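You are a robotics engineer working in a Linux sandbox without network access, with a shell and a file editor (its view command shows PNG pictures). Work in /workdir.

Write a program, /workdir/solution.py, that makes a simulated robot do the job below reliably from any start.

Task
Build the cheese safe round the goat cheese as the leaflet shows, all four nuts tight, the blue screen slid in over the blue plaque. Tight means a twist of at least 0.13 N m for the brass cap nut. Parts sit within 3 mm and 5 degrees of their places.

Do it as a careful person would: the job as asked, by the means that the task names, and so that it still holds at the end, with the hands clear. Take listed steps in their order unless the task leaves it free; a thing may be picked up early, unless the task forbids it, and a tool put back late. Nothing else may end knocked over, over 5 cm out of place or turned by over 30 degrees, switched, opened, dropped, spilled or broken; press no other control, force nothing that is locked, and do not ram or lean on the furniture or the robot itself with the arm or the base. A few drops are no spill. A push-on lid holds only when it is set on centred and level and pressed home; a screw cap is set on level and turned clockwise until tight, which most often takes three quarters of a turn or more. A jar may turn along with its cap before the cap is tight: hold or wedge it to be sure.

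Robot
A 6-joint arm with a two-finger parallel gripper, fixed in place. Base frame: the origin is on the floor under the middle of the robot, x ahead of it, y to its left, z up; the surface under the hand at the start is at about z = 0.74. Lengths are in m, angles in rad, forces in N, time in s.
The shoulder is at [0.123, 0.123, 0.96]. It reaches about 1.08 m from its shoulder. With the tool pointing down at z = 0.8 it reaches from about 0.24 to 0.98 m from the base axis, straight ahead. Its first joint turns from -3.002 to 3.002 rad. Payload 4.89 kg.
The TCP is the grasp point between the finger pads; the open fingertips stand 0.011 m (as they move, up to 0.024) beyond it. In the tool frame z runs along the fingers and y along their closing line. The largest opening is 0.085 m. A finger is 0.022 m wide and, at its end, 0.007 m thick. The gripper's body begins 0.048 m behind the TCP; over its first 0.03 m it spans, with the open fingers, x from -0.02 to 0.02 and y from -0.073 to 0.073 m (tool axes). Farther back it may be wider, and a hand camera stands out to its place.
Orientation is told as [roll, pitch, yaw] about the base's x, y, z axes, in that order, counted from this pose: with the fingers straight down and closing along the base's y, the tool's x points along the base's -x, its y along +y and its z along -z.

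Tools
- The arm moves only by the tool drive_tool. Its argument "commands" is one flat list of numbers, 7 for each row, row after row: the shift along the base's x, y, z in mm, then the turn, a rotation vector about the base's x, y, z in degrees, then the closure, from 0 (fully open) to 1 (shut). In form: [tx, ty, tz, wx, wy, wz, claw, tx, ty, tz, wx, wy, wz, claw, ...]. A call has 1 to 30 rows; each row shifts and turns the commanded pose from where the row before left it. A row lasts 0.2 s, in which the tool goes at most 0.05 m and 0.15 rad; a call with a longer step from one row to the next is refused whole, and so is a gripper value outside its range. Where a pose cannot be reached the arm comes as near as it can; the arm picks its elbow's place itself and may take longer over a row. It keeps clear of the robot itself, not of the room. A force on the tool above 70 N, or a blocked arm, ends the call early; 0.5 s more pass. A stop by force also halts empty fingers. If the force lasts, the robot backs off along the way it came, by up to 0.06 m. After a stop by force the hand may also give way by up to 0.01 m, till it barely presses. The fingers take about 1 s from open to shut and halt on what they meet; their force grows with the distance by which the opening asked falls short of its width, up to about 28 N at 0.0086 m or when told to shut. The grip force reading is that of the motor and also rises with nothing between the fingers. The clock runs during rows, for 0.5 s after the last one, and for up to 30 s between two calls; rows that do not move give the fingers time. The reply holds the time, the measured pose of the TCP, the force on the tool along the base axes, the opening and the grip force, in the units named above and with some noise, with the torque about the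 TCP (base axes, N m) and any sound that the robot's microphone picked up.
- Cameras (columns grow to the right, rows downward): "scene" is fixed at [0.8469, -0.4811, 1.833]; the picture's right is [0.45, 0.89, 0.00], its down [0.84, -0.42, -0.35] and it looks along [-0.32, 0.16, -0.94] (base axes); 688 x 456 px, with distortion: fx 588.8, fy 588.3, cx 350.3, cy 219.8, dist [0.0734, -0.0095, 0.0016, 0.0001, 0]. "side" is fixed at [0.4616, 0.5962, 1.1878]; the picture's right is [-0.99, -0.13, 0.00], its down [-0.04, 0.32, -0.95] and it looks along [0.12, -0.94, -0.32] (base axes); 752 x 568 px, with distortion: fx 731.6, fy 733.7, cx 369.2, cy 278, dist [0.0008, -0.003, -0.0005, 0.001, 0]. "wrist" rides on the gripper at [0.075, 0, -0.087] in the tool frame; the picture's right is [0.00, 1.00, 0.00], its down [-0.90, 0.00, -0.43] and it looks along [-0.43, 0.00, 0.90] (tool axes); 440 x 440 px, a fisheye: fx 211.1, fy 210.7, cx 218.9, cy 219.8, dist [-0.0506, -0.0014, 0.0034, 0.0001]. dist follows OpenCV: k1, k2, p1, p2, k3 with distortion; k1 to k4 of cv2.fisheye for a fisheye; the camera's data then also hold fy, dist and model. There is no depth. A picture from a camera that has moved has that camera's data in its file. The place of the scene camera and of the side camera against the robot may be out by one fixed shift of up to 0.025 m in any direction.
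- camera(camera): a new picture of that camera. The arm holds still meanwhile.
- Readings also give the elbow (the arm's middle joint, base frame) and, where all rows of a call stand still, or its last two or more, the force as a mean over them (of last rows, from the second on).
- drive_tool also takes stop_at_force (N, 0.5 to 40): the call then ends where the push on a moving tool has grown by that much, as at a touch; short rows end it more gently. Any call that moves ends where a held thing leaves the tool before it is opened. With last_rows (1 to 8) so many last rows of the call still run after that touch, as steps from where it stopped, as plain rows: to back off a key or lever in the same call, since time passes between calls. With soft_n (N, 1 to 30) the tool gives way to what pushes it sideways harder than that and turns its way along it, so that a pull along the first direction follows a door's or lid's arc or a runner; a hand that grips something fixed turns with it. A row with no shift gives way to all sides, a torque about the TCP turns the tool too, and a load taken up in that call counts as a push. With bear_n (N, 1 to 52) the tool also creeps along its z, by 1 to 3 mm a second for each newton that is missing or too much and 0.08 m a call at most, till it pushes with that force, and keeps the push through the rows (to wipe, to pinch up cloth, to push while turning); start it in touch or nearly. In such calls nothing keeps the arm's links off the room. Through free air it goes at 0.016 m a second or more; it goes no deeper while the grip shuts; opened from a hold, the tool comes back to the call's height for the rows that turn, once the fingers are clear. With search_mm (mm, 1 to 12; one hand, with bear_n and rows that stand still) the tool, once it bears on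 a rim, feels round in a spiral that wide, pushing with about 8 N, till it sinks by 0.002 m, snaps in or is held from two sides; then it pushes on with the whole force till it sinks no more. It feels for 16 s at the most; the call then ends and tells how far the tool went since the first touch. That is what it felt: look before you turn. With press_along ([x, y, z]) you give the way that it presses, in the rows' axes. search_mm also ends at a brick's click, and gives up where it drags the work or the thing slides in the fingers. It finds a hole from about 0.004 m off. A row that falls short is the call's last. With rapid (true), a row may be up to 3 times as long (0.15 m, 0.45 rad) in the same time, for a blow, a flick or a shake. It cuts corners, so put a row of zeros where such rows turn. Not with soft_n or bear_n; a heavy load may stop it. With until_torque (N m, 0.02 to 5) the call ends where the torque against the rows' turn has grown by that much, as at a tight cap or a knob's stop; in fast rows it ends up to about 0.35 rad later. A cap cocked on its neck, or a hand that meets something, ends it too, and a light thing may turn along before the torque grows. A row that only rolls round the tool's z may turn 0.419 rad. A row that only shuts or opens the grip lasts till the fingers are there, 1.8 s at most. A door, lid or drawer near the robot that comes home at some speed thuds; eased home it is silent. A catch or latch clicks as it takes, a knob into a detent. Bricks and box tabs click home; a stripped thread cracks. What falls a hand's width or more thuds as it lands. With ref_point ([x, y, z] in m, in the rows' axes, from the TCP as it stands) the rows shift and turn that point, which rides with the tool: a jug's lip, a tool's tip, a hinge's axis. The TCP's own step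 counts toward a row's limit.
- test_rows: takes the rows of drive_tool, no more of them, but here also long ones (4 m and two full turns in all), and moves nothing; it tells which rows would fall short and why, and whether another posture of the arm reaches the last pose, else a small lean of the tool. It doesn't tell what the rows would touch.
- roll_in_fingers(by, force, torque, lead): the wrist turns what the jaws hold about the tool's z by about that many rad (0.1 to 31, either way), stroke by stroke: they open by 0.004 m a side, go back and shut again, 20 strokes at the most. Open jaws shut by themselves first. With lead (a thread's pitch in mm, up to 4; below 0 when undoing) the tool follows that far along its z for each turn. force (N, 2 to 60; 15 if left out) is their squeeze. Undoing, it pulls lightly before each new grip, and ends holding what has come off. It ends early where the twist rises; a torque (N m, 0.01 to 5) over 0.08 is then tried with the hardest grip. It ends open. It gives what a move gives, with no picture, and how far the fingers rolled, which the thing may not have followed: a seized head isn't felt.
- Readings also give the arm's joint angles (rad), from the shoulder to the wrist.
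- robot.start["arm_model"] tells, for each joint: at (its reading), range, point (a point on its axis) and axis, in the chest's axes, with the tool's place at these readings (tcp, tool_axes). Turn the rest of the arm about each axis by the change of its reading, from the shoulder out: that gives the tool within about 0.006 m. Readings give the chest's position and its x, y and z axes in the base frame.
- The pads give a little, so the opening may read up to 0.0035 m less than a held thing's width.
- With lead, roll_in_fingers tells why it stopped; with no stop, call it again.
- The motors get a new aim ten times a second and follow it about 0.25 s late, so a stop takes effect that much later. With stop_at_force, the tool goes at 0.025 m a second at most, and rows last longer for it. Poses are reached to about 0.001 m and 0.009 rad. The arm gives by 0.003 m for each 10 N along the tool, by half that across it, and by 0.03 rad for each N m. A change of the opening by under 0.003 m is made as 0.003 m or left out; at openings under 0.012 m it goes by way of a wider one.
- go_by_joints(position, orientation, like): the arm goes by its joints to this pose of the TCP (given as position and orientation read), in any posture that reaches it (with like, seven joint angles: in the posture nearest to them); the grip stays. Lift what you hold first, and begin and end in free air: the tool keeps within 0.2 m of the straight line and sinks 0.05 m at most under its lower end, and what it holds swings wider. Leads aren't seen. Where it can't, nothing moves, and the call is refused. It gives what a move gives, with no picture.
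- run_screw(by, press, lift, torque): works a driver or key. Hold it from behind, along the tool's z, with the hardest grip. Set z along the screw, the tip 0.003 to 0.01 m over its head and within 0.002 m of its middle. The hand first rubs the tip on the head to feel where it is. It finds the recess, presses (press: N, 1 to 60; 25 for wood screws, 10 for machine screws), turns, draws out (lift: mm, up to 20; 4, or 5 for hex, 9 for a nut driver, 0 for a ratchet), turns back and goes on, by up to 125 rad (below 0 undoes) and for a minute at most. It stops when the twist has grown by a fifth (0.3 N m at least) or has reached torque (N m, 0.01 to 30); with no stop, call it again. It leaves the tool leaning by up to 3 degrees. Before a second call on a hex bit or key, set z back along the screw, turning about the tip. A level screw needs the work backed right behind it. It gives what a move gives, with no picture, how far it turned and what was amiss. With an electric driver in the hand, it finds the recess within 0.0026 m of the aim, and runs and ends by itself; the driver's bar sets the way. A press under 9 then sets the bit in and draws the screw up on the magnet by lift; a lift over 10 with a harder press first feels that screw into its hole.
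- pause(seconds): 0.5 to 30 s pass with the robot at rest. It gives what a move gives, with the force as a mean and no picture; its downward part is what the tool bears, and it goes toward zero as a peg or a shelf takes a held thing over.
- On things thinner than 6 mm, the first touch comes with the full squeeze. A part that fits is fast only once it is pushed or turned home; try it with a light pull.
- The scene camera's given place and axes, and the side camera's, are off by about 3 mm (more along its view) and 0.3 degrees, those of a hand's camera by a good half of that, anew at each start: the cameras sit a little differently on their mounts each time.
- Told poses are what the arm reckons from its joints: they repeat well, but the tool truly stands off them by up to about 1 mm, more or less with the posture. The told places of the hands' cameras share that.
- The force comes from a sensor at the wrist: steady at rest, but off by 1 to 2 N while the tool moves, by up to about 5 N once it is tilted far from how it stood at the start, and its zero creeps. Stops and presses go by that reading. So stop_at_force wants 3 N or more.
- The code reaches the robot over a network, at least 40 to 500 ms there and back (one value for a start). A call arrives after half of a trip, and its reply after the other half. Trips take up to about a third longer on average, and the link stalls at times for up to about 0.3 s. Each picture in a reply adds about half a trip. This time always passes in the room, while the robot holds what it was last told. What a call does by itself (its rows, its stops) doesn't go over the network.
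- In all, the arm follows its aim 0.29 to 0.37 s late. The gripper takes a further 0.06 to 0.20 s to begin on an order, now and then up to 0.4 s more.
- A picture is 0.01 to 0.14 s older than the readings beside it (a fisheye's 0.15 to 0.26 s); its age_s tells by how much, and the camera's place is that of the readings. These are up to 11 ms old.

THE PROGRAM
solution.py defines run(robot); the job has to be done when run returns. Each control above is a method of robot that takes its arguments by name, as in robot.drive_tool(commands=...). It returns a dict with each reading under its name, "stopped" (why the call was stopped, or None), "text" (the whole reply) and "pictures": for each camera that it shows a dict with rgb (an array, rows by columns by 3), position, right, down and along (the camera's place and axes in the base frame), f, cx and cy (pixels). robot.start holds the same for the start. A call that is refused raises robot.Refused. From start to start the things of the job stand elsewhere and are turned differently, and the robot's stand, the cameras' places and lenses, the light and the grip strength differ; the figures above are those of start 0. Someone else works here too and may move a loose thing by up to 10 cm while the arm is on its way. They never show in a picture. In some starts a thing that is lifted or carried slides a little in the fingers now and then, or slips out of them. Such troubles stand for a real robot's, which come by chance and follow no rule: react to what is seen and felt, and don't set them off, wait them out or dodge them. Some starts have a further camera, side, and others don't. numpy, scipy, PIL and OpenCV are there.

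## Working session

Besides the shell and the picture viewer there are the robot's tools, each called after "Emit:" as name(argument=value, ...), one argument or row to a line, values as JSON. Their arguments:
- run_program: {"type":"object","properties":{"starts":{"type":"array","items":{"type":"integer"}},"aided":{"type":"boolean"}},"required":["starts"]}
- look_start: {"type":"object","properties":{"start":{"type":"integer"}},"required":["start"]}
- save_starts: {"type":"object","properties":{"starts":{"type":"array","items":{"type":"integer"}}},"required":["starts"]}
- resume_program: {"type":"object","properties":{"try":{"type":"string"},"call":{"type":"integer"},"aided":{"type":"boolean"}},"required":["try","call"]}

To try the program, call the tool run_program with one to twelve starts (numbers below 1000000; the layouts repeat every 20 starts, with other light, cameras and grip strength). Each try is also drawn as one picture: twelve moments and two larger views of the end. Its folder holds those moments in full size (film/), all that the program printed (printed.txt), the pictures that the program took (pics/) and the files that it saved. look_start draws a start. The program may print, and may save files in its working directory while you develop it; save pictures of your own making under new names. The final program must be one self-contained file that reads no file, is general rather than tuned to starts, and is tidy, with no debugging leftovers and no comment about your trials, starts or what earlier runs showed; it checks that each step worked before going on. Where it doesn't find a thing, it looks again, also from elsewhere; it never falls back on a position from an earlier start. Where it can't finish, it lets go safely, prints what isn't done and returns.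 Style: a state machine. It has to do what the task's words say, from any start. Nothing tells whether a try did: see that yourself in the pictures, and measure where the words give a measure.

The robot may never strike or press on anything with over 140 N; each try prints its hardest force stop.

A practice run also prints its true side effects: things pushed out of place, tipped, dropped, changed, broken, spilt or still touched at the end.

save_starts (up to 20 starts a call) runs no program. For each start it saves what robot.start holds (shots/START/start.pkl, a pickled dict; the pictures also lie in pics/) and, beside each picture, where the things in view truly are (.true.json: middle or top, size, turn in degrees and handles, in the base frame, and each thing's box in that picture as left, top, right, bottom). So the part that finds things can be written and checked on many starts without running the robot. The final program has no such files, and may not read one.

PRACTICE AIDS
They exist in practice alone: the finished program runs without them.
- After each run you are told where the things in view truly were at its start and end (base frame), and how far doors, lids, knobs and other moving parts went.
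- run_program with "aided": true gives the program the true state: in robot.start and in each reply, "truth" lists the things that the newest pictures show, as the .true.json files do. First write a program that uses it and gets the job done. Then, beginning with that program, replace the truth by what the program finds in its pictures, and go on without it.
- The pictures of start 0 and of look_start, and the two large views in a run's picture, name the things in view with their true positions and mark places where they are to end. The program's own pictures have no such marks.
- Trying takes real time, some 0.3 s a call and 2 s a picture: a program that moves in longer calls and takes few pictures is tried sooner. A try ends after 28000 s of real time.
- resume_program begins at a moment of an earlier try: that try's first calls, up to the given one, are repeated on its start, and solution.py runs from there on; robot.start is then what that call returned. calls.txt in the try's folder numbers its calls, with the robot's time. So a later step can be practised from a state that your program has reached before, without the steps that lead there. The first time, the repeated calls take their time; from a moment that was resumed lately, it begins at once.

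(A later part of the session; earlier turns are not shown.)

```bash
cd /workdir && cat src/30_vision.py
```

```text
# ---------------------------------------------------------------- pictures

CONTRASTS = {
    'dark': (-0.33, -0.33, -0.33),
    'wood': (1.0, 0.0, -1.0),
    'straw': (-0.5, 1.0, -0.5),
    'brass': (0.6, 0.4, -1.0),
    'blue': (-1.0, 0.0, 1.0),
    'any': (0.0, 0.0, 0.0),
}


def within(values, low, high, soft):
    return np.clip(0.5 + np.minimum(values - low, high - values) / soft, 0, 1)


# Surfaces by brightness (the table's is 1) and the logarithms of red over green and green over blue.
SURFACES = {
    'light': lambda light, a, b: light,
    'table': lambda light, a, b: within(a, -0.05, 0.045, 0.03) * within(b, -0.06, 0.04, 0.03) * within(light, 0.45, 9, 0.1),
    'straw': lambda light, a, b: within(a, 0.03, 0.17, 0.04) * within(b, 0.31, 0.56, 0.06) * within(light, 0.5, 9, 0.1),
    'wood': lambda light, a, b: within(a, 0.09, 0.5, 0.05) * within(b - a, -0.06, 0.26, 0.08) * within(b, 0.14, 9, 0.06),
    'oak': lambda light, a, b: within(a, 0.185, 0.5, 0.05) * within(b - a, -0.03, 0.26, 0.08) * within(light, 0.25, 9, 0.1),
    'base': lambda *colour: np.maximum(SURFACES['oak'](*colour), SURFACES['straw'](*colour)),
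    'pine': lambda light, a, b: within(a, 0.09, 0.21, 0.04) * within(b - a, 0.01, 0.2, 0.06) * within(light, 0.55, 9, 0.15),
    'brass': lambda light, a, b: within(a, 0.05, 0.4, 0.05) * within(b - a, 0.4, 9, 0.16) * within(light, 0.25, 9, 0.1),
    'blue': lambda light, a, b: within(a + b, -9, -0.22, 0.15) * within(light, 0.08, 9, 0.04),
    'dark': lambda light, a, b: within(light, -9, 0.45, 0.15),
    'rind': lambda light, a, b: within(a, -0.01, 0.07, 0.03) * within(b, 0.035, 0.16, 0.03) * within(light, 0.6, 9, 0.1),
    'print': lambda light, a, b: np.maximum(within(a + b, 0.12, 9, 0.08), within(light, -9, 0.5, 0.1)),
}


def camera_of(picture):
    axes = np.array([picture['right'], picture['down'], picture['along']], float).T
    return pose(picture['position'], Rotation.from_matrix(axes).as_rotvec())


class View:
    """A picture of the hand camera, with the tool's pose and the fingers' opening."""

    def __init__(self, picture, tool, opening, mount=MOUNT, white=None):
        self.lens = np.array([picture['f'], picture.get('fy', picture['f'])])
        self.middle = np.array([picture['cx'], picture['cy']])
        self.dist = picture['dist']
        self.tool, self.camera, self.maps = tool, tool @ mount, {}
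        self.hand, self.things = [(gripper_shape(opening), tool)], []
        raw = np.asarray(picture['rgb'], np.float32)
        self.white, brightness = table_white(raw, white)
        self.rgb = raw / (self.white * brightness).astype(np.float32)
        self.size = np.array(raw.shape[1::-1])

    @property
    def eye(self):
        return self.camera[:3, 3]

    def pixels(self, local):
        """The pixels of points given in the camera's frame."""
        k = self.dist
        radius = np.hypot(local[..., 0], local[..., 1]) + 1e-12
        angle = np.arctan2(radius, local[..., 2])
        square = np.minimum(angle, 1.6) ** 2
        gain = angle / radius * (1 + square * (k[0] + square * (k[1] + square * (k[2] + square * k[3]))))
        return local[..., :2] * gain[..., None] * self.lens + self.middle

    def project(self, points):
        return self.pixels(carry(inverse(self.camera), points))

    def framed(self, pixels):
        return np.linalg.norm(pixels - (self.size - 1) / 2, axis=-1) < self.size[0] / 2 - 4

    def behind(self, things):
        """The same view, minding that these (shape, pose) pairs hide what lies behind them."""
        view = copy.copy(self)
        view.things = self.things + list(things)
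        return view

    def sees(self, points):
        """Which points lie in the picture and are not hidden."""
        flat = np.reshape(points, (-1, 3))
        seen = self.framed(self.project(flat))
        for shape, where in self.hand + self.things:
            back = inverse(where)
            eye, local = carry(back, self.eye), carry(back, flat[seen])
            hidden = np.zeros(len(local), bool)
            for solid in shape.solids:
                hidden |= solid.hides(eye, local, 1.5 * MM)
            seen[np.flatnonzero(seen)[hidden]] = False
        return seen.reshape(np.shape(points)[:-1])

    def colours(self, points):
        return sample(self.rgb, self.project(points))

    def clear(self):
        """The pixels that show the room, not the hand or what it holds."""
        grid = np.dstack(np.meshgrid(np.arange(self.size[0]), np.arange(self.size[1])))
        mask = self.framed(grid).astype(np.uint8)
        shares = np.linspace(0, 1, 7)[:, None, None]
        for shape, where in self.hand:
            for solid in shape.solids:
                points = solid.ends[:, 0] * shares + solid.ends[:, 1] * (1 - shares)
                pixels = self.project(carry(where, points.reshape(-1, 3)))
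                cv2.fillConvexPoly(mask, cv2.convexHull(pixels.astype(np.int32)), 0)
        return cv2.erode(mask, np.ones((7, 7), np.uint8)).astype(np.float32)

    def creases(self):
        """For four directions, how near each pixel is to an edge across that direction; 0 on the hand."""
        smooth = cv2.GaussianBlur(np.log(self.rgb + 0.08), (0, 0), 0.8)
        down, right = np.gradient(smooth, axis=(0, 1))
        slopes = [np.linalg.norm(right * np.cos(angle) + down * np.sin(angle), axis=2) for angle in np.arange(4) * np.pi / 4]
        return [cv2.GaussianBlur((np.tanh(slope / 0.1) - 0.35).astype(np.float32) * self.clear, (0, 0), 1.0) for slope in slopes]

    def map_of(self, kind):
        """For each pixel, how much it looks like this kind of surface, from 0 to 1."""
        if kind not in self.maps:
            red, green, blue = np.moveaxis(cv2.GaussianBlur(self.rgb, (0, 0), 0.7) + 0.02, 2, 0)
            self.maps[kind] = SURFACES[kind]((red + green + blue) / 3, np.log(red / green), np.log(green / blue))
        return self.maps[kind]


def sample(image, pixels, how=cv2.INTER_LINEAR):
    flat = np.reshape(pixels, (-1, 2)).astype(np.float32)
    count = len(flat)
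    grid = np.pad(flat, ((0, 1024 - count % 1024), (0, 0))).reshape(-1, 1024, 2)
    values = cv2.remap(image, grid[..., 0], grid[..., 1], how, borderMode=cv2.BORDER_REPLICATE)
    return values.reshape((-1,) + image.shape[2:])[:count].reshape(np.shape(pixels)[:-1] + image.shape[2:])


def table_white(raw, white=None):
    """The colour cast and the brightness of the pale table top in a picture."""
    pixels = cv2.blur(raw, (5, 5))[::3, ::3].reshape(-1, 3) + 1.0
    shade = pixels / (1.0 if white is None else white)
    pale = (shade.max(axis=1) - shade.min(axis=1) < 0.2 * shade.max(axis=1)) & (shade.mean(axis=1) > 70)
    if pale.sum() < 50:
        return (np.ones(3) if white is None else white), 170.0
    pixels = pixels[pale]
    bright = pixels[pixels.mean(axis=1) >= np.percentile(pixels.mean(axis=1), 50)]
    if white is None:
        white = np.median(bright / bright.mean(axis=1, keepdims=True), axis=0)
    return white, np.median(bright.mean(axis=1))


# ---------------------------------------------------------------- fitting shapes to edges

class Edges:
    """Points along the edges of a shape that a view should show, in the shape's frame."""

    def __init__(self, view, shape, where, spacing=2.5, hidden_too=False):
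        self.view = view
        eye = carry(inverse(where), view.eye)
        lines = [(a, b, contrast, np.cross(UP, b - a), False) for a, b, contrast in shape.marks if eye[2] > a[2]]
        for solid in shape.solids if shape.contrast else ():
            middle = solid.points.mean(axis=0)
            for a, b in solid.outline(eye):
                across = np.cross(b - a, a - eye)
                if min(a[2], b[2]) > shape.outline_from:
                    lines.append((a, b, shape.contrast, across * np.sign(across @ (middle - a)), True))
        rows = []
        for a, b, contrast, inward, is_outline in lines:
            length = np.linalg.norm(np.diff(view.project(carry(where, [a, b])), axis=0))
            count = int(np.clip(length / spacing + 0.5, 1, 60))
            trim = min(0.4, 1.5 / max(length, 1e-6)) if count > 2 else 0.0
            for share in trim + (1 - 2 * trim) * (np.arange(count) + 0.5) / count:
                rows.append([*(a + share * (b - a)), *unit(b - a), *unit(inward), *CONTRASTS[contrast], is_outline])
        rows = np.array(rows).reshape(-1, 13)
        points, inward, is_outline = rows[:, :3], rows[:, 6:9], rows[:, 12:] > 0
        keep = view.sees(carry(where, points)) | hidden_too
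        outside = points - inward * 0.3 * MM
        probe = np.where(is_outline, eye + 3 * (outside - eye), points + UP * 0.3 * MM)
        for solid in shape.solids:
            keep &= ~solid.hides(eye, probe)
        rows = rows[keep]
        self.points, self.along, self.inward, self.contrast = rows[:, :3], rows[:, 3:6], rows[:, 6:9], rows[:, 9:12]

    def lay(self, local):
        """The points' pixels and inward normals, with the shape at this pose in the camera's frame."""
        stack = np.array([self.points, self.points + self.along * 1e-4, self.points + self.inward * 1e-4])
        pixels, ahead, within = self.view.pixels(carry(local, stack))
        normals = unit((ahead - pixels)[:, ::-1] * (-1, 1))
        return pixels, normals * np.sign(np.sum(normals * (within - pixels), axis=1, keepdims=True))

    def steps(self, pixels, normals, offsets):
        """How strongly the picture steps the expected way at these offsets along the normals."""
        sideways = np.array([-1.0, 0.0, 1.0])[:, None, None, None] * (normals[:, ::-1] * (-1, 1))[:, None]
        places = pixels[:, None] + offsets[:, None] * normals[:, None] + sideways
        half = 0.75 * normals[:, None]
        change = (sample(self.view.rgb, places + half, cv2.INTER_CUBIC)
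                  - sample(self.view.rgb, places - half, cv2.INTER_CUBIC)).mean(axis=0)
        signed = np.einsum('noc,nc->no', change, self.contrast)
        return np.where(self.contrast.any(axis=1)[:, None], signed, np.linalg.norm(change, axis=2) * 0.6)

    def match(self, local, reach):
        """The nearest strong edge to each point: its pixel, the normal and a weight."""
        pixels, normals = self.lay(local)
        offsets = np.arange(-reach - 0.5, reach + 0.75, 0.5)
        steps = self.steps(pixels, normals, offsets)
        inner = steps[:, 1:-1]
        peaks = (inner >= steps[:, :-2]) & (inner > steps[:, 2:])
        ranking = np.where(peaks, inner, 0) * np.exp(-0.5 * (offsets[1:-1] / reach) ** 2)
        best, rows = ranking.argmax(axis=1) + 1, np.arange(len(pixels))
        before, top, after = steps[rows, best - 1], steps[rows, best], steps[rows, best + 1]
        fine = np.clip(0.5 * (before - after) / np.minimum(before - 2 * top + after, -1e-6), -0.5, 0.5)
        weights = np.clip((top - 0.015) / 0.05, 0, 1) * (ranking.max(axis=1) > 0)
        return pixels + (offsets[best] + 0.5 * fine)[:, None] * normals, normals, weights

    def score(self, local):
        """The mean evidence for the edges with the shape at this pose."""
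        pixels, normals = self.lay(local)
        steps = self.steps(pixels, normals, np.array([-1.0, 0.0, 1.0])).max(axis=1)
        return np.mean(np.clip(steps / 0.12, -0.3, 1))


def adjust(edge_sets, locals_of, spreads, reaches=(5, 3, 2, 1.5), start=None):
    """Fits parameters to edges.

    locals_of(values) gives each set's pose in its camera's frame; the values are drawn to zero as
    far as their spreads allow. Returns the values and the share of edge points that were met.
    """
    spreads = np.asarray(spreads, float)
    values = np.zeros(len(spreads)) if start is None else np.array(start, float)
    if sum(len(edges.points) for edges in edge_sets) < 6:
        return values, 0.0
    for reach in reaches:
        matches = [edges.match(local, reach) if len(edges.points) else None
                   for edges, local in zip(edge_sets, locals_of(values))]
        weights = np.concatenate([match[2] for match in matches if match])

        def misses(trial):
            return np.concatenate([np.sum((edges.view.pixels(carry(local, edges.points)) - match[0]) * match[1], axis=1)
                                   for edges, local, match in zip(edge_sets, locals_of(trial), matches) if match])

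        errors = misses(values)
        slopes = np.array([(misses(values + step) - errors) / 1e-5 for step in np.eye(len(values)) * 1e-5]).T
        change = np.zeros(len(values))
        for scale in (0.6 * reach, 0.4 * reach, 0.3 * reach, 0.3 * reach):
            trust = weights / (1 + ((errors + slopes @ change) / scale) ** 2) ** 2
            change = -np.linalg.solve(slopes.T @ (slopes * trust[:, None]) + np.diag(spreads ** -2),
                                      slopes.T @ (errors * trust) + values * spreads ** -2)
        values = values + change
    return values, np.mean((weights > 0.2) & (np.abs(misses(values)) < 1.0))


def resting(where, turn=0.3):
    """The spreads, in its own axes, of a thing that may slide and turn on a level top."""
    up = np.abs(where[2, :3])
    return np.concatenate([20 * MM * (1 - up), turn * up]) + 1e-6


def fit(view, shape, where, spreads=None, reaches=(5, 3, 2)):
    """Refines a pose by shifts along and turns about its own axes. Returns it with the share of edges met."""
    spreads, values = resting(where) if spreads is None else spreads, np.zeros(6)

    def moved(trial):
        return where @ pose(trial[:3], trial[3:])

    for stage in (reaches, (1.5, 1.5)):
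        values, share = adjust([Edges(view, shape, moved(values))], lambda trial: [inverse(view.camera) @ moved(trial)],
                               spreads, stage, values)
    return moved(values), share


def evidence(view, shape, where):
    """How strongly a view shows the edges of a shape at this pose."""
    edges = Edges(view, shape, where)
    return edges.score(inverse(view.camera) @ where) if len(edges.points) > 5 else -1.0


def misfit(view, shape, where):
    """By how many pixels the edges of a shape at this pose miss those of a view, up to 1.5."""
    edges, local = Edges(view, shape, where, spacing=1.0), inverse(view.camera) @ where
    if len(edges.points) < 6:
        return 1.5
    matched, normals, weights = edges.match(local, 2)
    misses = np.abs(np.sum((matched - edges.lay(local)[0]) * normals, axis=1))
    return np.sqrt(np.mean(np.where(weights > 0.2, np.minimum(misses, 1.5), 1.5) ** 2))


def calibrate(views, base):
    """The hand camera's pose on the tool and the base's pose, from views of it with the hand turned different ways."""
    def poses_of(values):
        return MOUNT @ pose(values[:3], values[3:6]), base @ level(*values[6:])

    spreads = [2 * MM] * 3 + [0.003] * 3 + [0.02, 0.02, 1.5 * MM, 0.2]
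    values = np.zeros(len(spreads))
    for reaches in ((6, 4, 3), (2, 1.5, 1.5)):
        mount, where = poses_of(values)
        for view in views:
            view.camera = view.tool @ mount
        values, share = adjust([Edges(view, BASE, where) for view in views],
                               lambda trial: [inverse(view.tool @ poses_of(trial)[0]) @ poses_of(trial)[1] for view in views],
                               spreads, reaches, values)
    return *poses_of(values), share


STILL = (0.3 * MM, 0.2 * MM, 0.5 * MM, 0.002, 0.002, 0.002)
LOOSE = (3 * MM, 0.3 * MM, 5 * MM, 0.02, 0.05, 0.005)


def fit_held(view, shape, held, slack):
    """A held thing's pose in the tool's frame, given where it was last and how far it can slide."""
    still, score = settle_held(view, shape, held, STILL)
    moved, better = search_held(view, shape, held, slack)
    return moved if better > score + 0.1 else still


def slid(held, values):
    return pose(values[:3], values[3:]) @ held


def settle_held(view, shape, held, spreads):
    """Refines a held thing's pose in the tool's frame. Returns it with the evidence for its edges."""
    local = inverse(view.camera) @ view.tool
    edges = Edges(view, shape, view.tool @ held)
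    if len(edges.points) < 6:
        return held, 0.0
    values, _ = adjust([edges], lambda trial: [local @ slid(held, trial)], spreads, (2.5, 1.5, 1.5))
    return slid(held, values), edges.score(local @ slid(held, values))


def search_held(view, shape, held, slack):
    """Where a held thing has slid to. Returns its pose in the tool's frame with the evidence for its edges."""
    local = inverse(view.camera) @ view.tool
    edges = Edges(view, shape, view.tool @ held, spacing=4, hidden_too=True)
    normals = edges.lay(local @ held)[1]
    directions = np.round(np.arctan2(normals[:, 1], normals[:, 0]) / (np.pi / 4)).astype(int) % 4
    points = carry(held, edges.points)

    def scores(trials):
        moved = np.einsum('tij,pj->tpi', Rotation.from_rotvec(trials[:, 3:]).as_matrix(), points) + trials[:, None, :3]
        pixels = view.pixels(carry(local, moved))
        return sum(sample(view.creases[k], pixels[:, directions == k]).sum(axis=1) for k in np.unique(directions))

    random = np.random.default_rng(0)
    spreads = np.array([5 * MM, 0.2 * MM, 0, 0.02, 0.08, 0.003])
    trials = random.normal(size=(5000, 6)) * spreads
    trials[:, :3] -= random.uniform(-8 * MM, slack, (len(trials), 1)) * view.tool[2, :3]
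    spreads[2] = 6 * MM
    for shrink in (0.25, 0.12, 0.06):
        best = trials[np.argsort(-scores(trials))[:60]]
        trials = np.vstack([best, np.repeat(best, 25, axis=0) + random.normal(size=(1500, 6)) * spreads * shrink])
    best = trials[np.argsort(-scores(trials))[[0, 5, 20]]]
    return max((settle_held(view, shape, slid(held, values), LOOSE) for values in best), key=lambda pair: pair[1])
```

```bash
cd /workdir && cat src/40_detect.py src/50_arm.py
```

```text
# ---------------------------------------------------------------- finding things

def surface(views, kind, points):
    """How much these points look like a kind of surface, from -1 to 1, and 0 where no view shows them."""
    total, weight = 0.0, 0.01
    for view in views:
        pixels = view.project(points)
        steepness = np.clip(unit(view.eye - points)[..., 2], 0, 1)
        trust = sample(view.clear, pixels) * view.framed(pixels) * steepness ** 4
        total = total + trust * (2 * sample(view.map_of(kind), pixels) - 1)
        weight = weight + trust
    return (total / weight).astype(np.float32)


def plan_grid(centre, half, step, z):
    offsets = np.arange(-round(half / step), round(half / step) + 1) * step
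    xs, ys = np.meshgrid(centre[0] + offsets, centre[1] + offsets, indexing='ij')
    return np.dstack([xs, ys, np.full_like(xs, z)])


def peaks(scores, least, spacing):
    """The indices of the local maxima above a level, best first."""
    found = np.argwhere((scores == ndimage.maximum_filter(scores, 2 * spacing + 1)) & (scores > least))
    kept = []
    for index in sorted(map(tuple, found), key=lambda index: -scores[index]):
        if all(np.hypot(index[0] - i, index[1] - j) > spacing for i, j in kept):
            kept.append(index)
    return kept


def spots(xs, ys):
    return np.array(list(itertools.product(xs, ys)), float)


def ring(radius, count=12):
    return np.array([radius * heading(angle)[:2] for angle in np.arange(count) * 2 * np.pi / count])


def frame(half, count=4):
    side = spots(np.linspace(-half, half, count + 1)[:-1], [-half])
    return np.vstack([side @ level(0, 0, 0, k * QUARTER)[:2, :2].T for k in range(4)])


def search(views, probes, centre, half, floor, step, yaws=(0.0,), least=0.5):
    """Slides and turns a pattern over the table. Returns (score, pose) pairs, best first.

    A probe is (kind of surface, height in mm, spots in mm, weight); a negative weight asks for anything else.
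    """
    margin = int(max(np.linalg.norm(probe[2], axis=1).max() for probe in probes) * MM / step) + 2
    size = 2 * round(half / step) + 1
    maps = [surface(views, kind, plan_grid(centre, (size // 2 + margin) * step, step, floor + z * MM))
            for kind, z, _, _ in probes]
    best, best_yaw = np.full((size, size), -9.0, np.float32), np.zeros((size, size))
    for yaw in yaws:
        scores = np.zeros((size, size), np.float32)
        for values, (_, _, places, weight) in zip(maps, probes):
            cells = np.round(places @ level(0, 0, 0, yaw)[:2, :2].T * MM / step).astype(int) + margin
            scores += sum(values[i:i + size, j:j + size] for i, j in cells) * np.float32(weight / len(cells))
        best_yaw[scores > best] = yaw
        best = np.maximum(best, scores)
    best = cv2.GaussianBlur(best, (0, 0), 0.7) / sum(abs(probe[3]) for probe in probes)
    grid = plan_grid(centre, size // 2 * step, step, floor)
    return [(best[index], level(*grid[index], best_yaw[index])) for index in peaks(best, least, int(0.014 / step) + 1)]


def turns(degrees, period=360):
    return np.arange(0, period, degrees) * DEG


def nearest_view(views, where):
    """The view that looks most steeply down on a place that it shows."""
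    point = where[:3, 3] + UP * 0.02
    return max(views, key=lambda view: unit(view.eye - point)[2] + view.sees(point[None])[0])


def find_base(views, centre, half, floor):
    """The base's pose, to within a quarter turn, in a list that is empty if it is not seen."""
    probes = [('straw', 19, frame(43), 2), ('straw', 19, frame(58), -1), ('oak', 18, frame(60), 1),
              ('oak', 18, frame(97, 6), 1), ('oak', 8, frame(116, 6), -0.5)]
    for _, where in search(views, probes, centre, half, floor, 5 * MM, turns(5, 90), 0.45)[:1]:
        where, share = fit(nearest_view(views, where), BASE, where, reaches=(7, 5, 3, 2))
        if share > 0.5:
            return [where]
    return []


def find_roof(views, centre, half, floor):
    probes = [('pine', 8, frame(96, 6), 2), ('pine', 8, frame(58), 1), ('pine', 8, frame(110, 6), -1)]
    for _, where in search(views, probes, centre, half, floor, 5 * MM, turns(4, 90), 0.45)[:1]:
        view = nearest_view(views, where)
        where, _ = fit(view, Shape(ROOF.solids[:1], 'wood'), where, reaches=(8, 5, 3, 2))
        slot = np.array([(x, -PITCH, 8) for x in range(-60, 61, 10)]) * MM
        sides = [where @ level(0, 0, 0, k * QUARTER) for k in range(4)]
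        marks = [surface(views, 'pine', carry(side, slot)).mean() for side in sides]
        where, share = fit(view, ROOF, sides[np.argmin(marks)], reaches=(3, 2))
        if share > 0.5 and np.sort(marks)[1] - min(marks) > 0.4:
            return [where]
    return []


def rack_slot(rack, slot):
    return rack @ level(0, RACK_SLOTS[slot] * MM, 5 * MM)


def find_rack(views, centre, half, floor, filled):
    """The rack's pose; filled tells which slots hold a screen, the last one being the blue screen's."""
    rails = range(-60, 61, 15)
    probes = [('dark', 32, np.vstack([frame(70), frame(40)]), 2), ('dark', 16, frame(92), -1)]
    if any(filled[:3]):
        probes.append(('pine', 124, spots(rails, [y for y, full in zip(RACK_SLOTS[:3], filled) if full]), 1.5))
    if filled[3]:
        probes += [('blue', 121, spots(rails, RACK_SLOTS[3:]), 1), ('blue', 155, spots((-15, 0, 15), RACK_SLOTS[3:]), 0.5)]
    for _, where in search(views, probes, centre, half, floor, 5 * MM, turns(6), 0.1)[:1]:
        yaws = yaw_of(where) + np.arange(-8, 9) * DEG
        for _, where in search(views, probes, where[:3, 3], 0.014, floor, 2 * MM, yaws, 0.3)[:1]:
            return where
    return None


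def find_leaflet(views, centre, half, floor):
    probes = []
    for up, drawn, blank, weight in ((45, (-118, -101, -84, 80, 103, 126), (-180, -155, -45, 25, 45, 160, 185), 2),
                                     (125, (-155, -52, 52), (-103, 103, 135, 165), 1),
                                     (205, (-155, -52, 25, 52, 80, 155), (-108,), 0.5)):
        y, z = -94 + up * np.cos(55 * DEG), up * np.sin(55 * DEG)
        probes += [('print', z, spots(drawn, (y - 7, y + 7)), weight), ('table', z, spots(blank, (y - 7, y + 7)), weight)]
    yaws = bearing(centre) - QUARTER + np.arange(-48, 49, 4) * DEG
    found = search(views, probes, centre, half, floor, 8 * MM, yaws, 0.55)
    return found[0][1] if found else None


def distinct(poses, spacing):
    """The poses without those that lie close to an earlier one."""
    kept = []
    for where in poses:
        if all(apart(where, other) > spacing for other in kept):
            kept.append(where)
    return kept


def find_nuts(views, centre, half, floor):
    probes = [('brass', 12, np.vstack([ring(3, 6), [(0, 0)]]), 2), ('brass', 12, ring(20), -1)]
    found = [(unit(view.eye - where[:3, 3])[2], where) for view in views
             for _, where in search([view], probes, centre, half, floor, 2.5 * MM, least=0.3)[:10]
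             if view.sees(carry(where, [NUT.middle]))[0]]
    return distinct([where for _, where in sorted(found, key=lambda pair: -pair[0])], 0.017)


def find_cheese(views, centre, half, floor):
    ground = 'base' if floor > TABLE + 0.01 else 'table'
    probes = [('rind', 32, np.vstack([ring(10, 6), ring(20)]), 2), (ground, 10, ring(40, 16), 1)]
    return [where for _, where in search(views, probes, centre, half, floor, 3 * MM, least=0.45)[:1]]


def find_bores(view, centre, half, floor):
    """Dark dots in oak at the height of a standing post's top."""
    step = 1.25 * MM
    grid = plan_grid(centre, half, step, floor + 124 * MM)
    pixels = view.project(grid)
    light, oak = sample(view.map_of('light'), pixels), sample(view.map_of('oak'), pixels)
    radius = np.hypot(*np.mgrid[-8:9, -8:9]) * step
    core, rim = (zone.astype(np.float32) / zone.sum() for zone in (radius < 2.1 * MM, (radius > 6 * MM) & (radius < 9.5 * MM)))
    darkest_rim = cv2.erode(light, (rim > 0).astype(np.uint8))
    scores = (1 - cv2.filter2D(light, -1, core) / np.maximum(darkest_rim, 0.05)) * cv2.filter2D(oak, -1, rim) ** 2
    scores *= sample(view.clear, pixels) * view.framed(pixels) * (unit(view.eye - grid)[..., 2] > 0.55)
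    return [level(*grid[index][:2], floor) for index in peaks(scores, 0.1, 12)[:16]]


def groove_mark(view, side):
    """How clearly a post shows a groove on its +x side: as a stripe down that face, or else as a notch in its top."""
    def contrast(groove, beside):
        groove, beside = (np.log(view.colours(carry(side, np.multiply(points, MM))) + 0.05) for points in (groove, beside))
        return np.linalg.norm(groove - beside.mean(axis=0), axis=1).mean()

    heights = [z for z in range(60, 115, 6) if view.sees(carry(side, np.array([(15, -9, z), (15, 9, z)]) * MM)).all()]
    if len(heights) > 2 and unit(carry(inverse(side), view.eye) - (15 * MM, 0, 90 * MM))[0] > 0.15:
        return np.mean([contrast([(15, y, z) for y in (-2.5, 0, 2.5)], [(15, -9, z), (15, 9, z)]) for z in heights])
    return contrast([(x, y, 124) for x in (12, 13.5) for y in (-2, 0, 2)], [(12.5, -8.5, 124), (12.5, 8.5, 124), (8, 0, 124)])


def fit_post(view, where):
    """A standing post's pose from its bore's place, with its grooves facing its x and y, and the share of edges met."""
    top = Shape(POST_BODY, None, rectangle(0, 0, 15, 15, 124, 'any'))
    where = max((where @ level(0, 0, 0, yaw) for yaw in turns(6, 90)), key=lambda option: evidence(view, top, option))
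    where, _ = fit(view, POST_BLANK, where, reaches=(3, 2))
    sides = [where @ level(0, 0, 0, k * QUARTER) for k in range(4)]
    marks = np.array([groove_mark(view, side) for side in sides])
    return fit(view, POST, sides[np.argmax(marks + np.roll(marks, -1))], reaches=(2,))


def find_posts(views, centre, half, floor):
    """The poses of the standing posts."""
    body = np.array([(x, y, z) for z in (122, 100, 75, 50, 25) for x, y in ring(7, 4)]) * MM
    found = []
    for where in [bore for view in views for bore in find_bores(view, centre, half, floor)]:
        points = carry(where, body)
        showing = {view: points[seen] for view in views for seen in [view.sees(points)] if seen[:8].all()}
        if not showing or any(apart(where, other) < 0.02 for other in found):
            continue
        if min(sample(view.map_of('wood'), view.project(seen)).mean() for view, seen in showing.items()) > 0.7:
            where, share = fit_post(nearest_view(showing, where), where)
            if share > 0.55:
                found.append(where)
    return found


def lying(shape):
    """The pose, from the spot under its middle, of an upright shape that has fallen along x."""
    return pose((-shape.middle[2], 0, shape.points[:, 0].max()), (0, QUARTER, 0))


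def find_lying_posts(views, centre, half, floor):
    lengths = range(-50, 51, 20)
    probes = [('oak', 22, spots(lengths, (-7, 7)), 2), ('oak', 15, spots(lengths, (-32, 32)), -1), ('oak', 15, spots((-80, 80), (-7, 7)), -0.5)]
    found = []
    for _, spot in search(views, probes, centre, half, floor, 4 * MM, turns(6, 180), 0.5)[:8]:
        view = nearest_view(views, spot)
        where, share = fit(view, POST_OUTLINE, spot @ lying(POST), reaches=(7, 5, 3, 2))
        if share > 0.6 and view.sees(carry(where, POST.wire)).mean() > 0.7:
            found.append(where)
    return distinct(found, 0.03)


def plaque_mark(view, side):
    """How much cooler in colour the middle of the base's -y side is than its ends, or None if that is hidden."""
    warmths = []
    for xs in (range(-28, 29, 4), [*range(-72, -47, 4), *range(48, 73, 4)]):
        face = carry(side, np.array([(x, -104.5, z) for x in xs for z in (8, 11)]) * MM)
        seen = view.sees(face)
        if seen.mean() < 0.3:
            return None
        colours = view.colours(face[seen]) + 0.02
        warmths.append(np.log(colours[:, 0] / colours[:, 2]).mean())
    return warmths[1] - warmths[0]


# ---------------------------------------------------------------- the arm

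AXIS = np.array([0.06, 0.0])
SHOULDER_HEIGHT, ARM_LENGTH, WRIST_OFFSET, WRIST_LINK, TOOL_LENGTH = 0.96, 0.817, 0.1335, 0.1, 0.242
TWIST_LIMIT = 2.9


def swing_at(place):
    """The first joint's angle with the wrist over this place."""
    offset = place[:2] - AXIS
    return bearing(offset) - np.arcsin(WRIST_OFFSET / max(np.linalg.norm(offset), 0.2))


def wrist_of(tool):
    return tool[:3, 3] - TOOL_LENGTH * tool[:3, 2]


def twist_of(tool):
    """The last joint's angle."""
    side = heading(swing_at(wrist_of(tool)) + QUARTER)
    return np.arctan2(side @ tool[:3, 0], side @ tool[:3, 1])


def lean_of(tool):
    """The turn, in its own axes, by which a tool leans from pointing down."""
    return turn_of(inverse(tool_down(tool[:3, 3], yaw_of(tool))) @ tool)


def stretch_of(tool):
    """The share of its length to which the arm is stretched."""
    wrist = wrist_of(tool)
    side = heading(swing_at(wrist) + QUARTER)
    joint = wrist - WRIST_OFFSET * side - WRIST_LINK * unit(np.cross(tool[:3, 2], side))
    return np.linalg.norm(joint - (*AXIS, SHOULDER_HEIGHT)) / ARM_LENGTH


def attainable(tool):
    return abs(twist_of(tool)) < TWIST_LIMIT and 0.27 < stretch_of(tool) < 0.985


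def within_reach(tool):
    """The pose, leaning outward as far as the arm needs to get there."""
    axis = heading(bearing(tool[:2, 3] - AXIS) - QUARTER)
    leaning = tool.copy()
    for angle in np.arange(0, 45, 0.5) * DEG:
        leaning[:3, :3] = pose(turn=axis * angle)[:3, :3] @ tool[:3, :3]
        if stretch_of(leaning) < 0.985:
            break
    return leaning


def between(start, goal, share):
    """A pose on the straight way between two poses."""
    change = inverse(start) @ goal
    return start @ pose(share * change[:3, 3], share * turn_of(change))


def swung(start, goal, share):
    """A pose on an arc round the arm's axis that keeps the last joint within its range."""
    def terms(tool):
        offset = tool[:2, 3] - AXIS
        twist = twist_of(tool)
        slip = wrap(swing_at(tool[:3, 3]) - yaw_of(tool) - twist)
        return np.array([np.linalg.norm(offset), bearing(offset), tool[2, 3], twist + slip, *lean_of(tool)])

    radius, angle, z, twist, *lean = terms(start) * (1 - share) + terms(goal) * share
    place = np.array([*AXIS, z]) + radius * heading(angle)
    return tool_down(place, swing_at(place) - twist) @ pose(turn=lean)


def way(path, start, goal, step, eased=True):
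    """Poses along a path, at most a step apart, that start and end gently."""
    coarse = [path(start, goal, share) for share in np.linspace(0, 1, 9)]
    changes = [inverse(a) @ b for a, b in zip(coarse, coarse[1:])]
    length = 8 * max(max(np.linalg.norm(change[:3, 3]) / step, np.linalg.norm(turn_of(change)) / 0.135) for change in changes)
    count = int(length) + 1
    speeds = np.array([0.3, 0.7] + [1.0] * (count - 1) + [0.7, 0.3] if eased and count > 1 else [1.0] * count)
    return [path(start, goal, share) for share in np.cumsum(speeds) / speeds.sum()]


class Setback(Exception):
    """A step did not go as planned."""


class Arm:
    """Moves the tool through poses and keeps the newest readings."""

    def __init__(self, robot):
        self.robot, self.reading = robot, robot.start
        self.aim, self.closure = self.told, 0.0

    @property
    def told(self):
        turn = Rotation.from_euler('xyz', self.reading['orientation']).as_rotvec()
        return pose(self.reading['position'], turn) @ DOWN

    @property
    def opening(self):
        return self.reading['gripper_width']

    @property
    def is_squeezing(self):
        return self.reading['gripper_force'] > 2

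    def send(self, poses, **options):
        """One call with a row for each pose. Returns why it was stopped, if it was."""
        stations = [self.aim] + poses
        rows = [[*((b - a)[:3, 3] / MM), *(turn_of(b @ inverse(a)) / DEG), self.closure] for a, b in zip(stations, poses)]
        self.reading = self.robot.drive_tool(commands=np.round(rows, 4).ravel().tolist(), **options)
        return self.reading['stopped']

    def drive(self, poses, **options):
        """Goes through these poses. Tells whether it got there without the touch that the options ask for."""
        for first in range(0, len(poses), 30):
            start, batch = self.aim, poses[first:first + 30]
            stopped = self.send(batch, **options)
            if stopped and "row's line" in stopped:
                line = (batch[-1] - start)[:3, 3]
                self.aim = between(start, batch[-1], (self.told - start)[:3, 3] @ line / max(line @ line, 1e-12))
                return False
            if stopped:
                self.aim = self.told
                raise Setback(stopped)
            self.aim = batch[-1]
        self.resync()
        return True

    def resync(self):
        """Rows are relative, so the commanded pose is only known through where the tool comes to rest."""
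        change = inverse(self.aim) @ self.told
        far = np.linalg.norm(change[:3, 3]) > 1.5 * MM or np.linalg.norm(turn_of(change)) > 0.01
        self.aim = between(self.aim, self.told, 1.0 if far else 0.3)

    def follow(self, poses):
        self.drive(poses + poses[-1:])

    def move(self, goal, step=0.04):
        self.follow(way(between, self.aim, goal, step))

    def rise(self, by, step=0.015):
        self.move(within_reach(shifted(self.aim, UP * by)), step)

    def creep(self, goal, force=4, step=2 * MM):
        """Goes slowly and stops at a touch. Tells whether the goal was reached without one."""
        return self.drive(way(between, self.aim, goal, step, eased=False), stop_at_force=force)

    def settle(self, goal, tip):
        """Corrects the pose in small steps, so that a point given in the tool's frame comes to lie as at the goal."""
        for attempt in range(4):
            told = self.told
            turn, miss = turn_of(goal @ inverse(told)), carry(goal, tip) - carry(told, tip)
            if attempt < 2 and np.abs(turn).max() > 0.0055:
                self.move(goal @ inverse(told) @ self.aim, 5 * MM)
            elif np.abs(miss[:2]).max() > 0.55 * MM or abs(miss[2]) > 1.5 * MM:
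                self.move(shifted(self.aim, miss), 5 * MM)
            else:
                break

    def feel_in(self, width):
        """Bears down and feels round in a spiral, this many mm wide, for a way in."""
        self.send([self.aim], bear_n=7, search_mm=width, press_along=[0, 0, -1])
        self.aim = self.told

    def wipe(self, shift):
        """Goes slowly sideways while bearing down."""
        for poses in np.array_split(way(between, self.aim, shifted(self.aim, shift), 1.2 * MM, eased=False), 3):
            self.send(list(poses), bear_n=9, press_along=[0, 0, -1])
            self.aim = poses[-1]
        self.aim = self.told

    def roll(self, **options):
        """Turns what lies between the fingers. Returns how far, and whether the twist asked for was reached."""
        self.reading = self.robot.roll_in_fingers(**options)
        self.aim = self.told
        return abs(self.reading['fingers rolled']), 'rose to the torque' in (self.reading['stopped'] or '')

    def route(self, goal, height):
        """Poses that rise to a height, swing over the goal and sink to it."""
        above_start, above_goal = (shifted(where, UP * max(height - where[2, 3], 0)) for where in (self.aim, goal))
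        poses = []
        for path, start, end in ((between, self.aim, above_start), (swung, above_start, above_goal), (between, above_goal, goal)):
            if not np.allclose(start, end, atol=1e-4):
                poses += way(lambda *ends: within_reach(path(*ends)), start, end, 0.044)
        return poses or [goal]

    def set_opening(self, opening):
        self.closure = float(np.interp(opening / MM, (0, 8.4, 17.1, 25.2, 42.3, 64.4, 85), (1, 0.9, 0.8, 0.7, 0.5, 0.25, 0)))

    def grip(self, opening):
        self.set_opening(opening)
        self.drive([self.aim] * 3)


class HandCamera:
    """Takes pictures and places them in the frame of the arm's own readings."""

    def __init__(self, arm):
        self.arm, self.mount, self.white, self.errors = arm, MOUNT, None, []

    def shoot(self):
        picture = self.arm.robot.camera(camera='wrist')['pictures']['wrist']
        tool, told = camera_of(picture) @ inverse(MOUNT), self.arm.told
        self.errors.append([*(tool - told)[:3, 3], *turn_of(tool @ inverse(told))])
        return picture, self.arm.opening

    def develop(self, picture, opening):
        error = np.mean(self.errors, axis=0)
        given = camera_of(picture) @ inverse(MOUNT)
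        tool = pose(turn=-error[3:]) @ given
        tool[:3, 3] = given[:3, 3] - error[:3]
        view = View(picture, tool, opening, self.mount, self.white)
        self.white = view.white
        return view

    def look(self):
        return self.develop(*self.shoot())
```

```bash
cd /workdir && cat src/60_kinds.py
```

```text
# ---------------------------------------------------------------- the kinds of parts

LEANS = (0, -12, 12, -24, 24)
ROUND = tuple(turns(15))


class Part:
    """A kind of part: how it is found, held and put in. Lengths are in mm."""

    symmetry = (0.0,)   # turns that leave it looking the same
    squeeze = 0         # the opening asked while it is held
    offsets = (0,)      # places along its x at which it may be gripped
    sides = (0.0,)      # turns of the hand about it
    scoop = None        # the (x, z) of the fingertips in the slanting hold by which it is stood up after a fall
    perch = None        # the height at which it may come to lie on the safe
    leeway = 4          # how far it may slide in the fingers before it is gripped anew
    seated = 2.2        # the height over its seat at which it counts as put in
    is_watched = False  # whether the hand camera can tell how it lies in the fingers

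    def hold(self, x, z, side, lean, overlap=0):
        """The tool's pose in the part's frame, with the fingertips reaching this far past a point."""
        reach = fingertip(self.width * MM) - overlap * MM
        return tool_down((x * MM, 0, z * MM), side) @ pose(turn=(0, lean * DEG, 0)) @ pose((0, 0, -reach))

    def slanting_hold(self):
        return self.hold(*self.scoop, 0, -45)

    def holds(self, where):
        """The ways to take it as it stands or lies: a cost, the hold and its poses that look alike, cheapest first."""
        if not is_upright(where):
            across = self.hold(self.width / 2 - 4.5, self.shape.middle[2] / MM, 0, -90)
            return [(0, self.slanting_hold(), self.either_end(where)), (20, across, self.either_end(where))]
        alike = [where @ level(0, 0, 0, turn) for turn in self.symmetry]
        options = [(abs(lean) / 6 + abs(x) / 15, self.hold(x, self.tips + self.bite / 2 + abs(lean) / 8, side, lean, self.bite / 2), alike)
                   for lean, x, side in itertools.product(LEANS, self.offsets, self.sides)]
        return sorted(options, key=lambda option: option[0])

    def either_end(self, where):
        """The poses that a lying part cannot be told from."""
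        return [where, where @ pose((0, 0, 2 * self.shape.middle[2]), (np.pi, 0, 0))]

    def middle(self, where):
        return carry(where, self.shape.middle)

    def find(self, views, centre, half, floor):
        """The rough poses of such parts on a level top."""
        return []

    def find_fallen(self, views, centre, half, floor):
        """The rough poses of such parts that have fallen over, where find does not see them."""
        return []

    def refine(self, view, where):
        """Its exact pose from a close view, or None if it is not there."""
        where, share = fit(view, self.shape, where, resting(where, 0.1), (4, 3, 2))
        return where if share > 0.55 else None

    def is_home(self, off):
        """Whether a part seen at this pose from its seat is in its place."""
        return off[2, 3] < 4.5 * MM


class Post(Part):
    name, shape = 'post', POST
    seen_held = Shape(POST_BODY, 'any', POST.marks)
    width, wide, tips, bite = 30, 48, 91, 33
    sides, scoop = tuple(turns(90)), (3, 95)
    entry, leeway, is_watched = 140, 10, True
    seats = [level(i * PITCH * MM, j * PITCH * MM, 14 * MM, k * QUARTER) for k, (i, j) in enumerate(CORNERS)]
    find, find_fallen = staticmethod(find_posts), staticmethod(find_lying_posts)

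    def refine(self, view, where):
        where, share = fit_post(view, where) if is_upright(where) else fit(view, POST_OUTLINE, where)
        return where if share > 0.6 else None


class Cheese(Part):
    name, shape = 'cheese', CHEESE
    seen_held = Shape(CHEESE.solids, 'blue')
    width, wide, tips, bite = 53, 80, 6, 22
    symmetry, squeeze, perch = ROUND, 49.5, 18
    entry, seated = 0, 26
    seats = [level(0, 0, 18 * MM)]
    find = staticmethod(find_cheese)

    def refine(self, view, where):
        for spot in find_cheese([view], where[:3, 3], 0.02, where[2, 3]):
            spot = level(*spot[:3, 3], yaw_of(where))
            return fit(view, CHEESE, spot, resting(spot, 0), (6, 4, 3, 2))[0]
        return None

    def is_home(self, off):
        return np.linalg.norm(off[:2, 3]) < 1.8 * MM


class FlyScreen(Part):
    name, shape, rail = 'fly screen', FLY_SCREEN, 'pine'
    seen_held = Shape([PANE], 'any', rectangle(0, 0, 68.5, 3, 119, 'any'))
    width, wide, tips, bite = 6, 19, 95, 24
    symmetry, offsets = (0.0, np.pi), (0, -44)
    entry, seated = 120, 26
    seats = [level(0, 0, 0, k * QUARTER) @ level(0, -PITCH * MM, 18 * MM) for k in (1, 2, 3)]
    spreads = (MM, 3 * MM, 0.5 * MM, 1e-6, 1e-6, 0.03)

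    def stands_at(self, views, where):
        """Whether the views show its top rail at about this pose."""
        rail = np.array([(x, 0, 118) for x in range(-45, 46, 10)]) * MM
        return surface([nearest_view(views, where)], self.rail, carry(where, rail)).mean() > 0

    def seek(self, view, where):
        """Slides a rough pose along the top rail until both ends match."""
        where, _ = fit(view, self.shape, where, self.spreads, (4, 3, 2))
        ends = Edges(view, Shape(self.shape.solids, None, self.shape.marks[1:4:2]), where, spacing=1, hidden_too=True)
        options = [where @ level(x * MM, 0, 0) for x in range(-30, 31)]
        scores = ndimage.uniform_filter1d([ends.score(inverse(view.camera) @ option) for option in options], 3)
        return options[np.argmax(scores)]

    def refine(self, view, where):
        where, share = fit(view, self.shape, where, self.spreads, (3, 2))
        return where if share > 0.55 else None


class Roof(Part):
    name, shape = 'roof', ROOF
    seen_held = Shape(ROOF.solids[:1], 'any', ROOF_SLOT + [edge for i, j in CORNERS for edge in circle(i * PITCH, j * PITCH, 3.5, 8, 'dark')])
    width, wide, tips, bite = 18, 45, 12, 22
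    sides, perch = (0.0, np.pi), 154
    entry, seated, is_watched = 16, 3, True
    seats = [level(0, 0, 138 * MM)]
    find = staticmethod(find_roof)


class Nut(Part):
    name, shape = 'nut', NUT
    seen_held = NUT
    width, wide, tips, bite = 18, 36, 3.5, 14
    symmetry, scoop, perch = ROUND, (-1, 10), 146
    entry, seated = 8, 7
    seats = [level(i * PITCH * MM, j * PITCH * MM, 146 * MM) for i, j in CORNERS]
    find = staticmethod(find_nuts)

    def either_end(self, where):
        return [where]

    def refine(self, view, where):
        """Its outline also tells whether it stands or lies, and which way its dome points."""
        spot = level(*self.middle(where)[:2], carry(where, NUT.points)[:, 2].min(), yaw_of(where))
        fits = [fit(view, NUT, spot, resting(spot, 0), (4, 3, 2))]
        fits += [fit(view, NUT, spot @ level(0, 0, 0, yaw) @ lying(NUT), reaches=(4, 3, 2)) for yaw in turns(30)]
        where, share = min(fits, key=lambda pair: misfit(view, NUT, pair[0]) - 0.15 * is_upright(pair[0]))
        return where if share > 0.55 else None


class BlueScreen(FlyScreen):
    name, shape, rail = 'blue screen', BLUE_SCREEN, 'blue'
    seen_held = Shape([PANE, TAB], 'blue', BLUE_SCREEN.marks)
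    tips, bite = 133, 25
    offsets = (0,)
    entry = 128
    seats = [level(0, -PITCH * MM, 18 * MM)]


POSTS, CHEESES, FLY_SCREENS, ROOFS, NUTS, BLUE_SCREENS = ORDER = Post(), Cheese(), FlyScreen(), Roof(), Nut(), BlueScreen()
RACKED = (FLY_SCREENS, FLY_SCREENS, FLY_SCREENS, BLUE_SCREENS)
```

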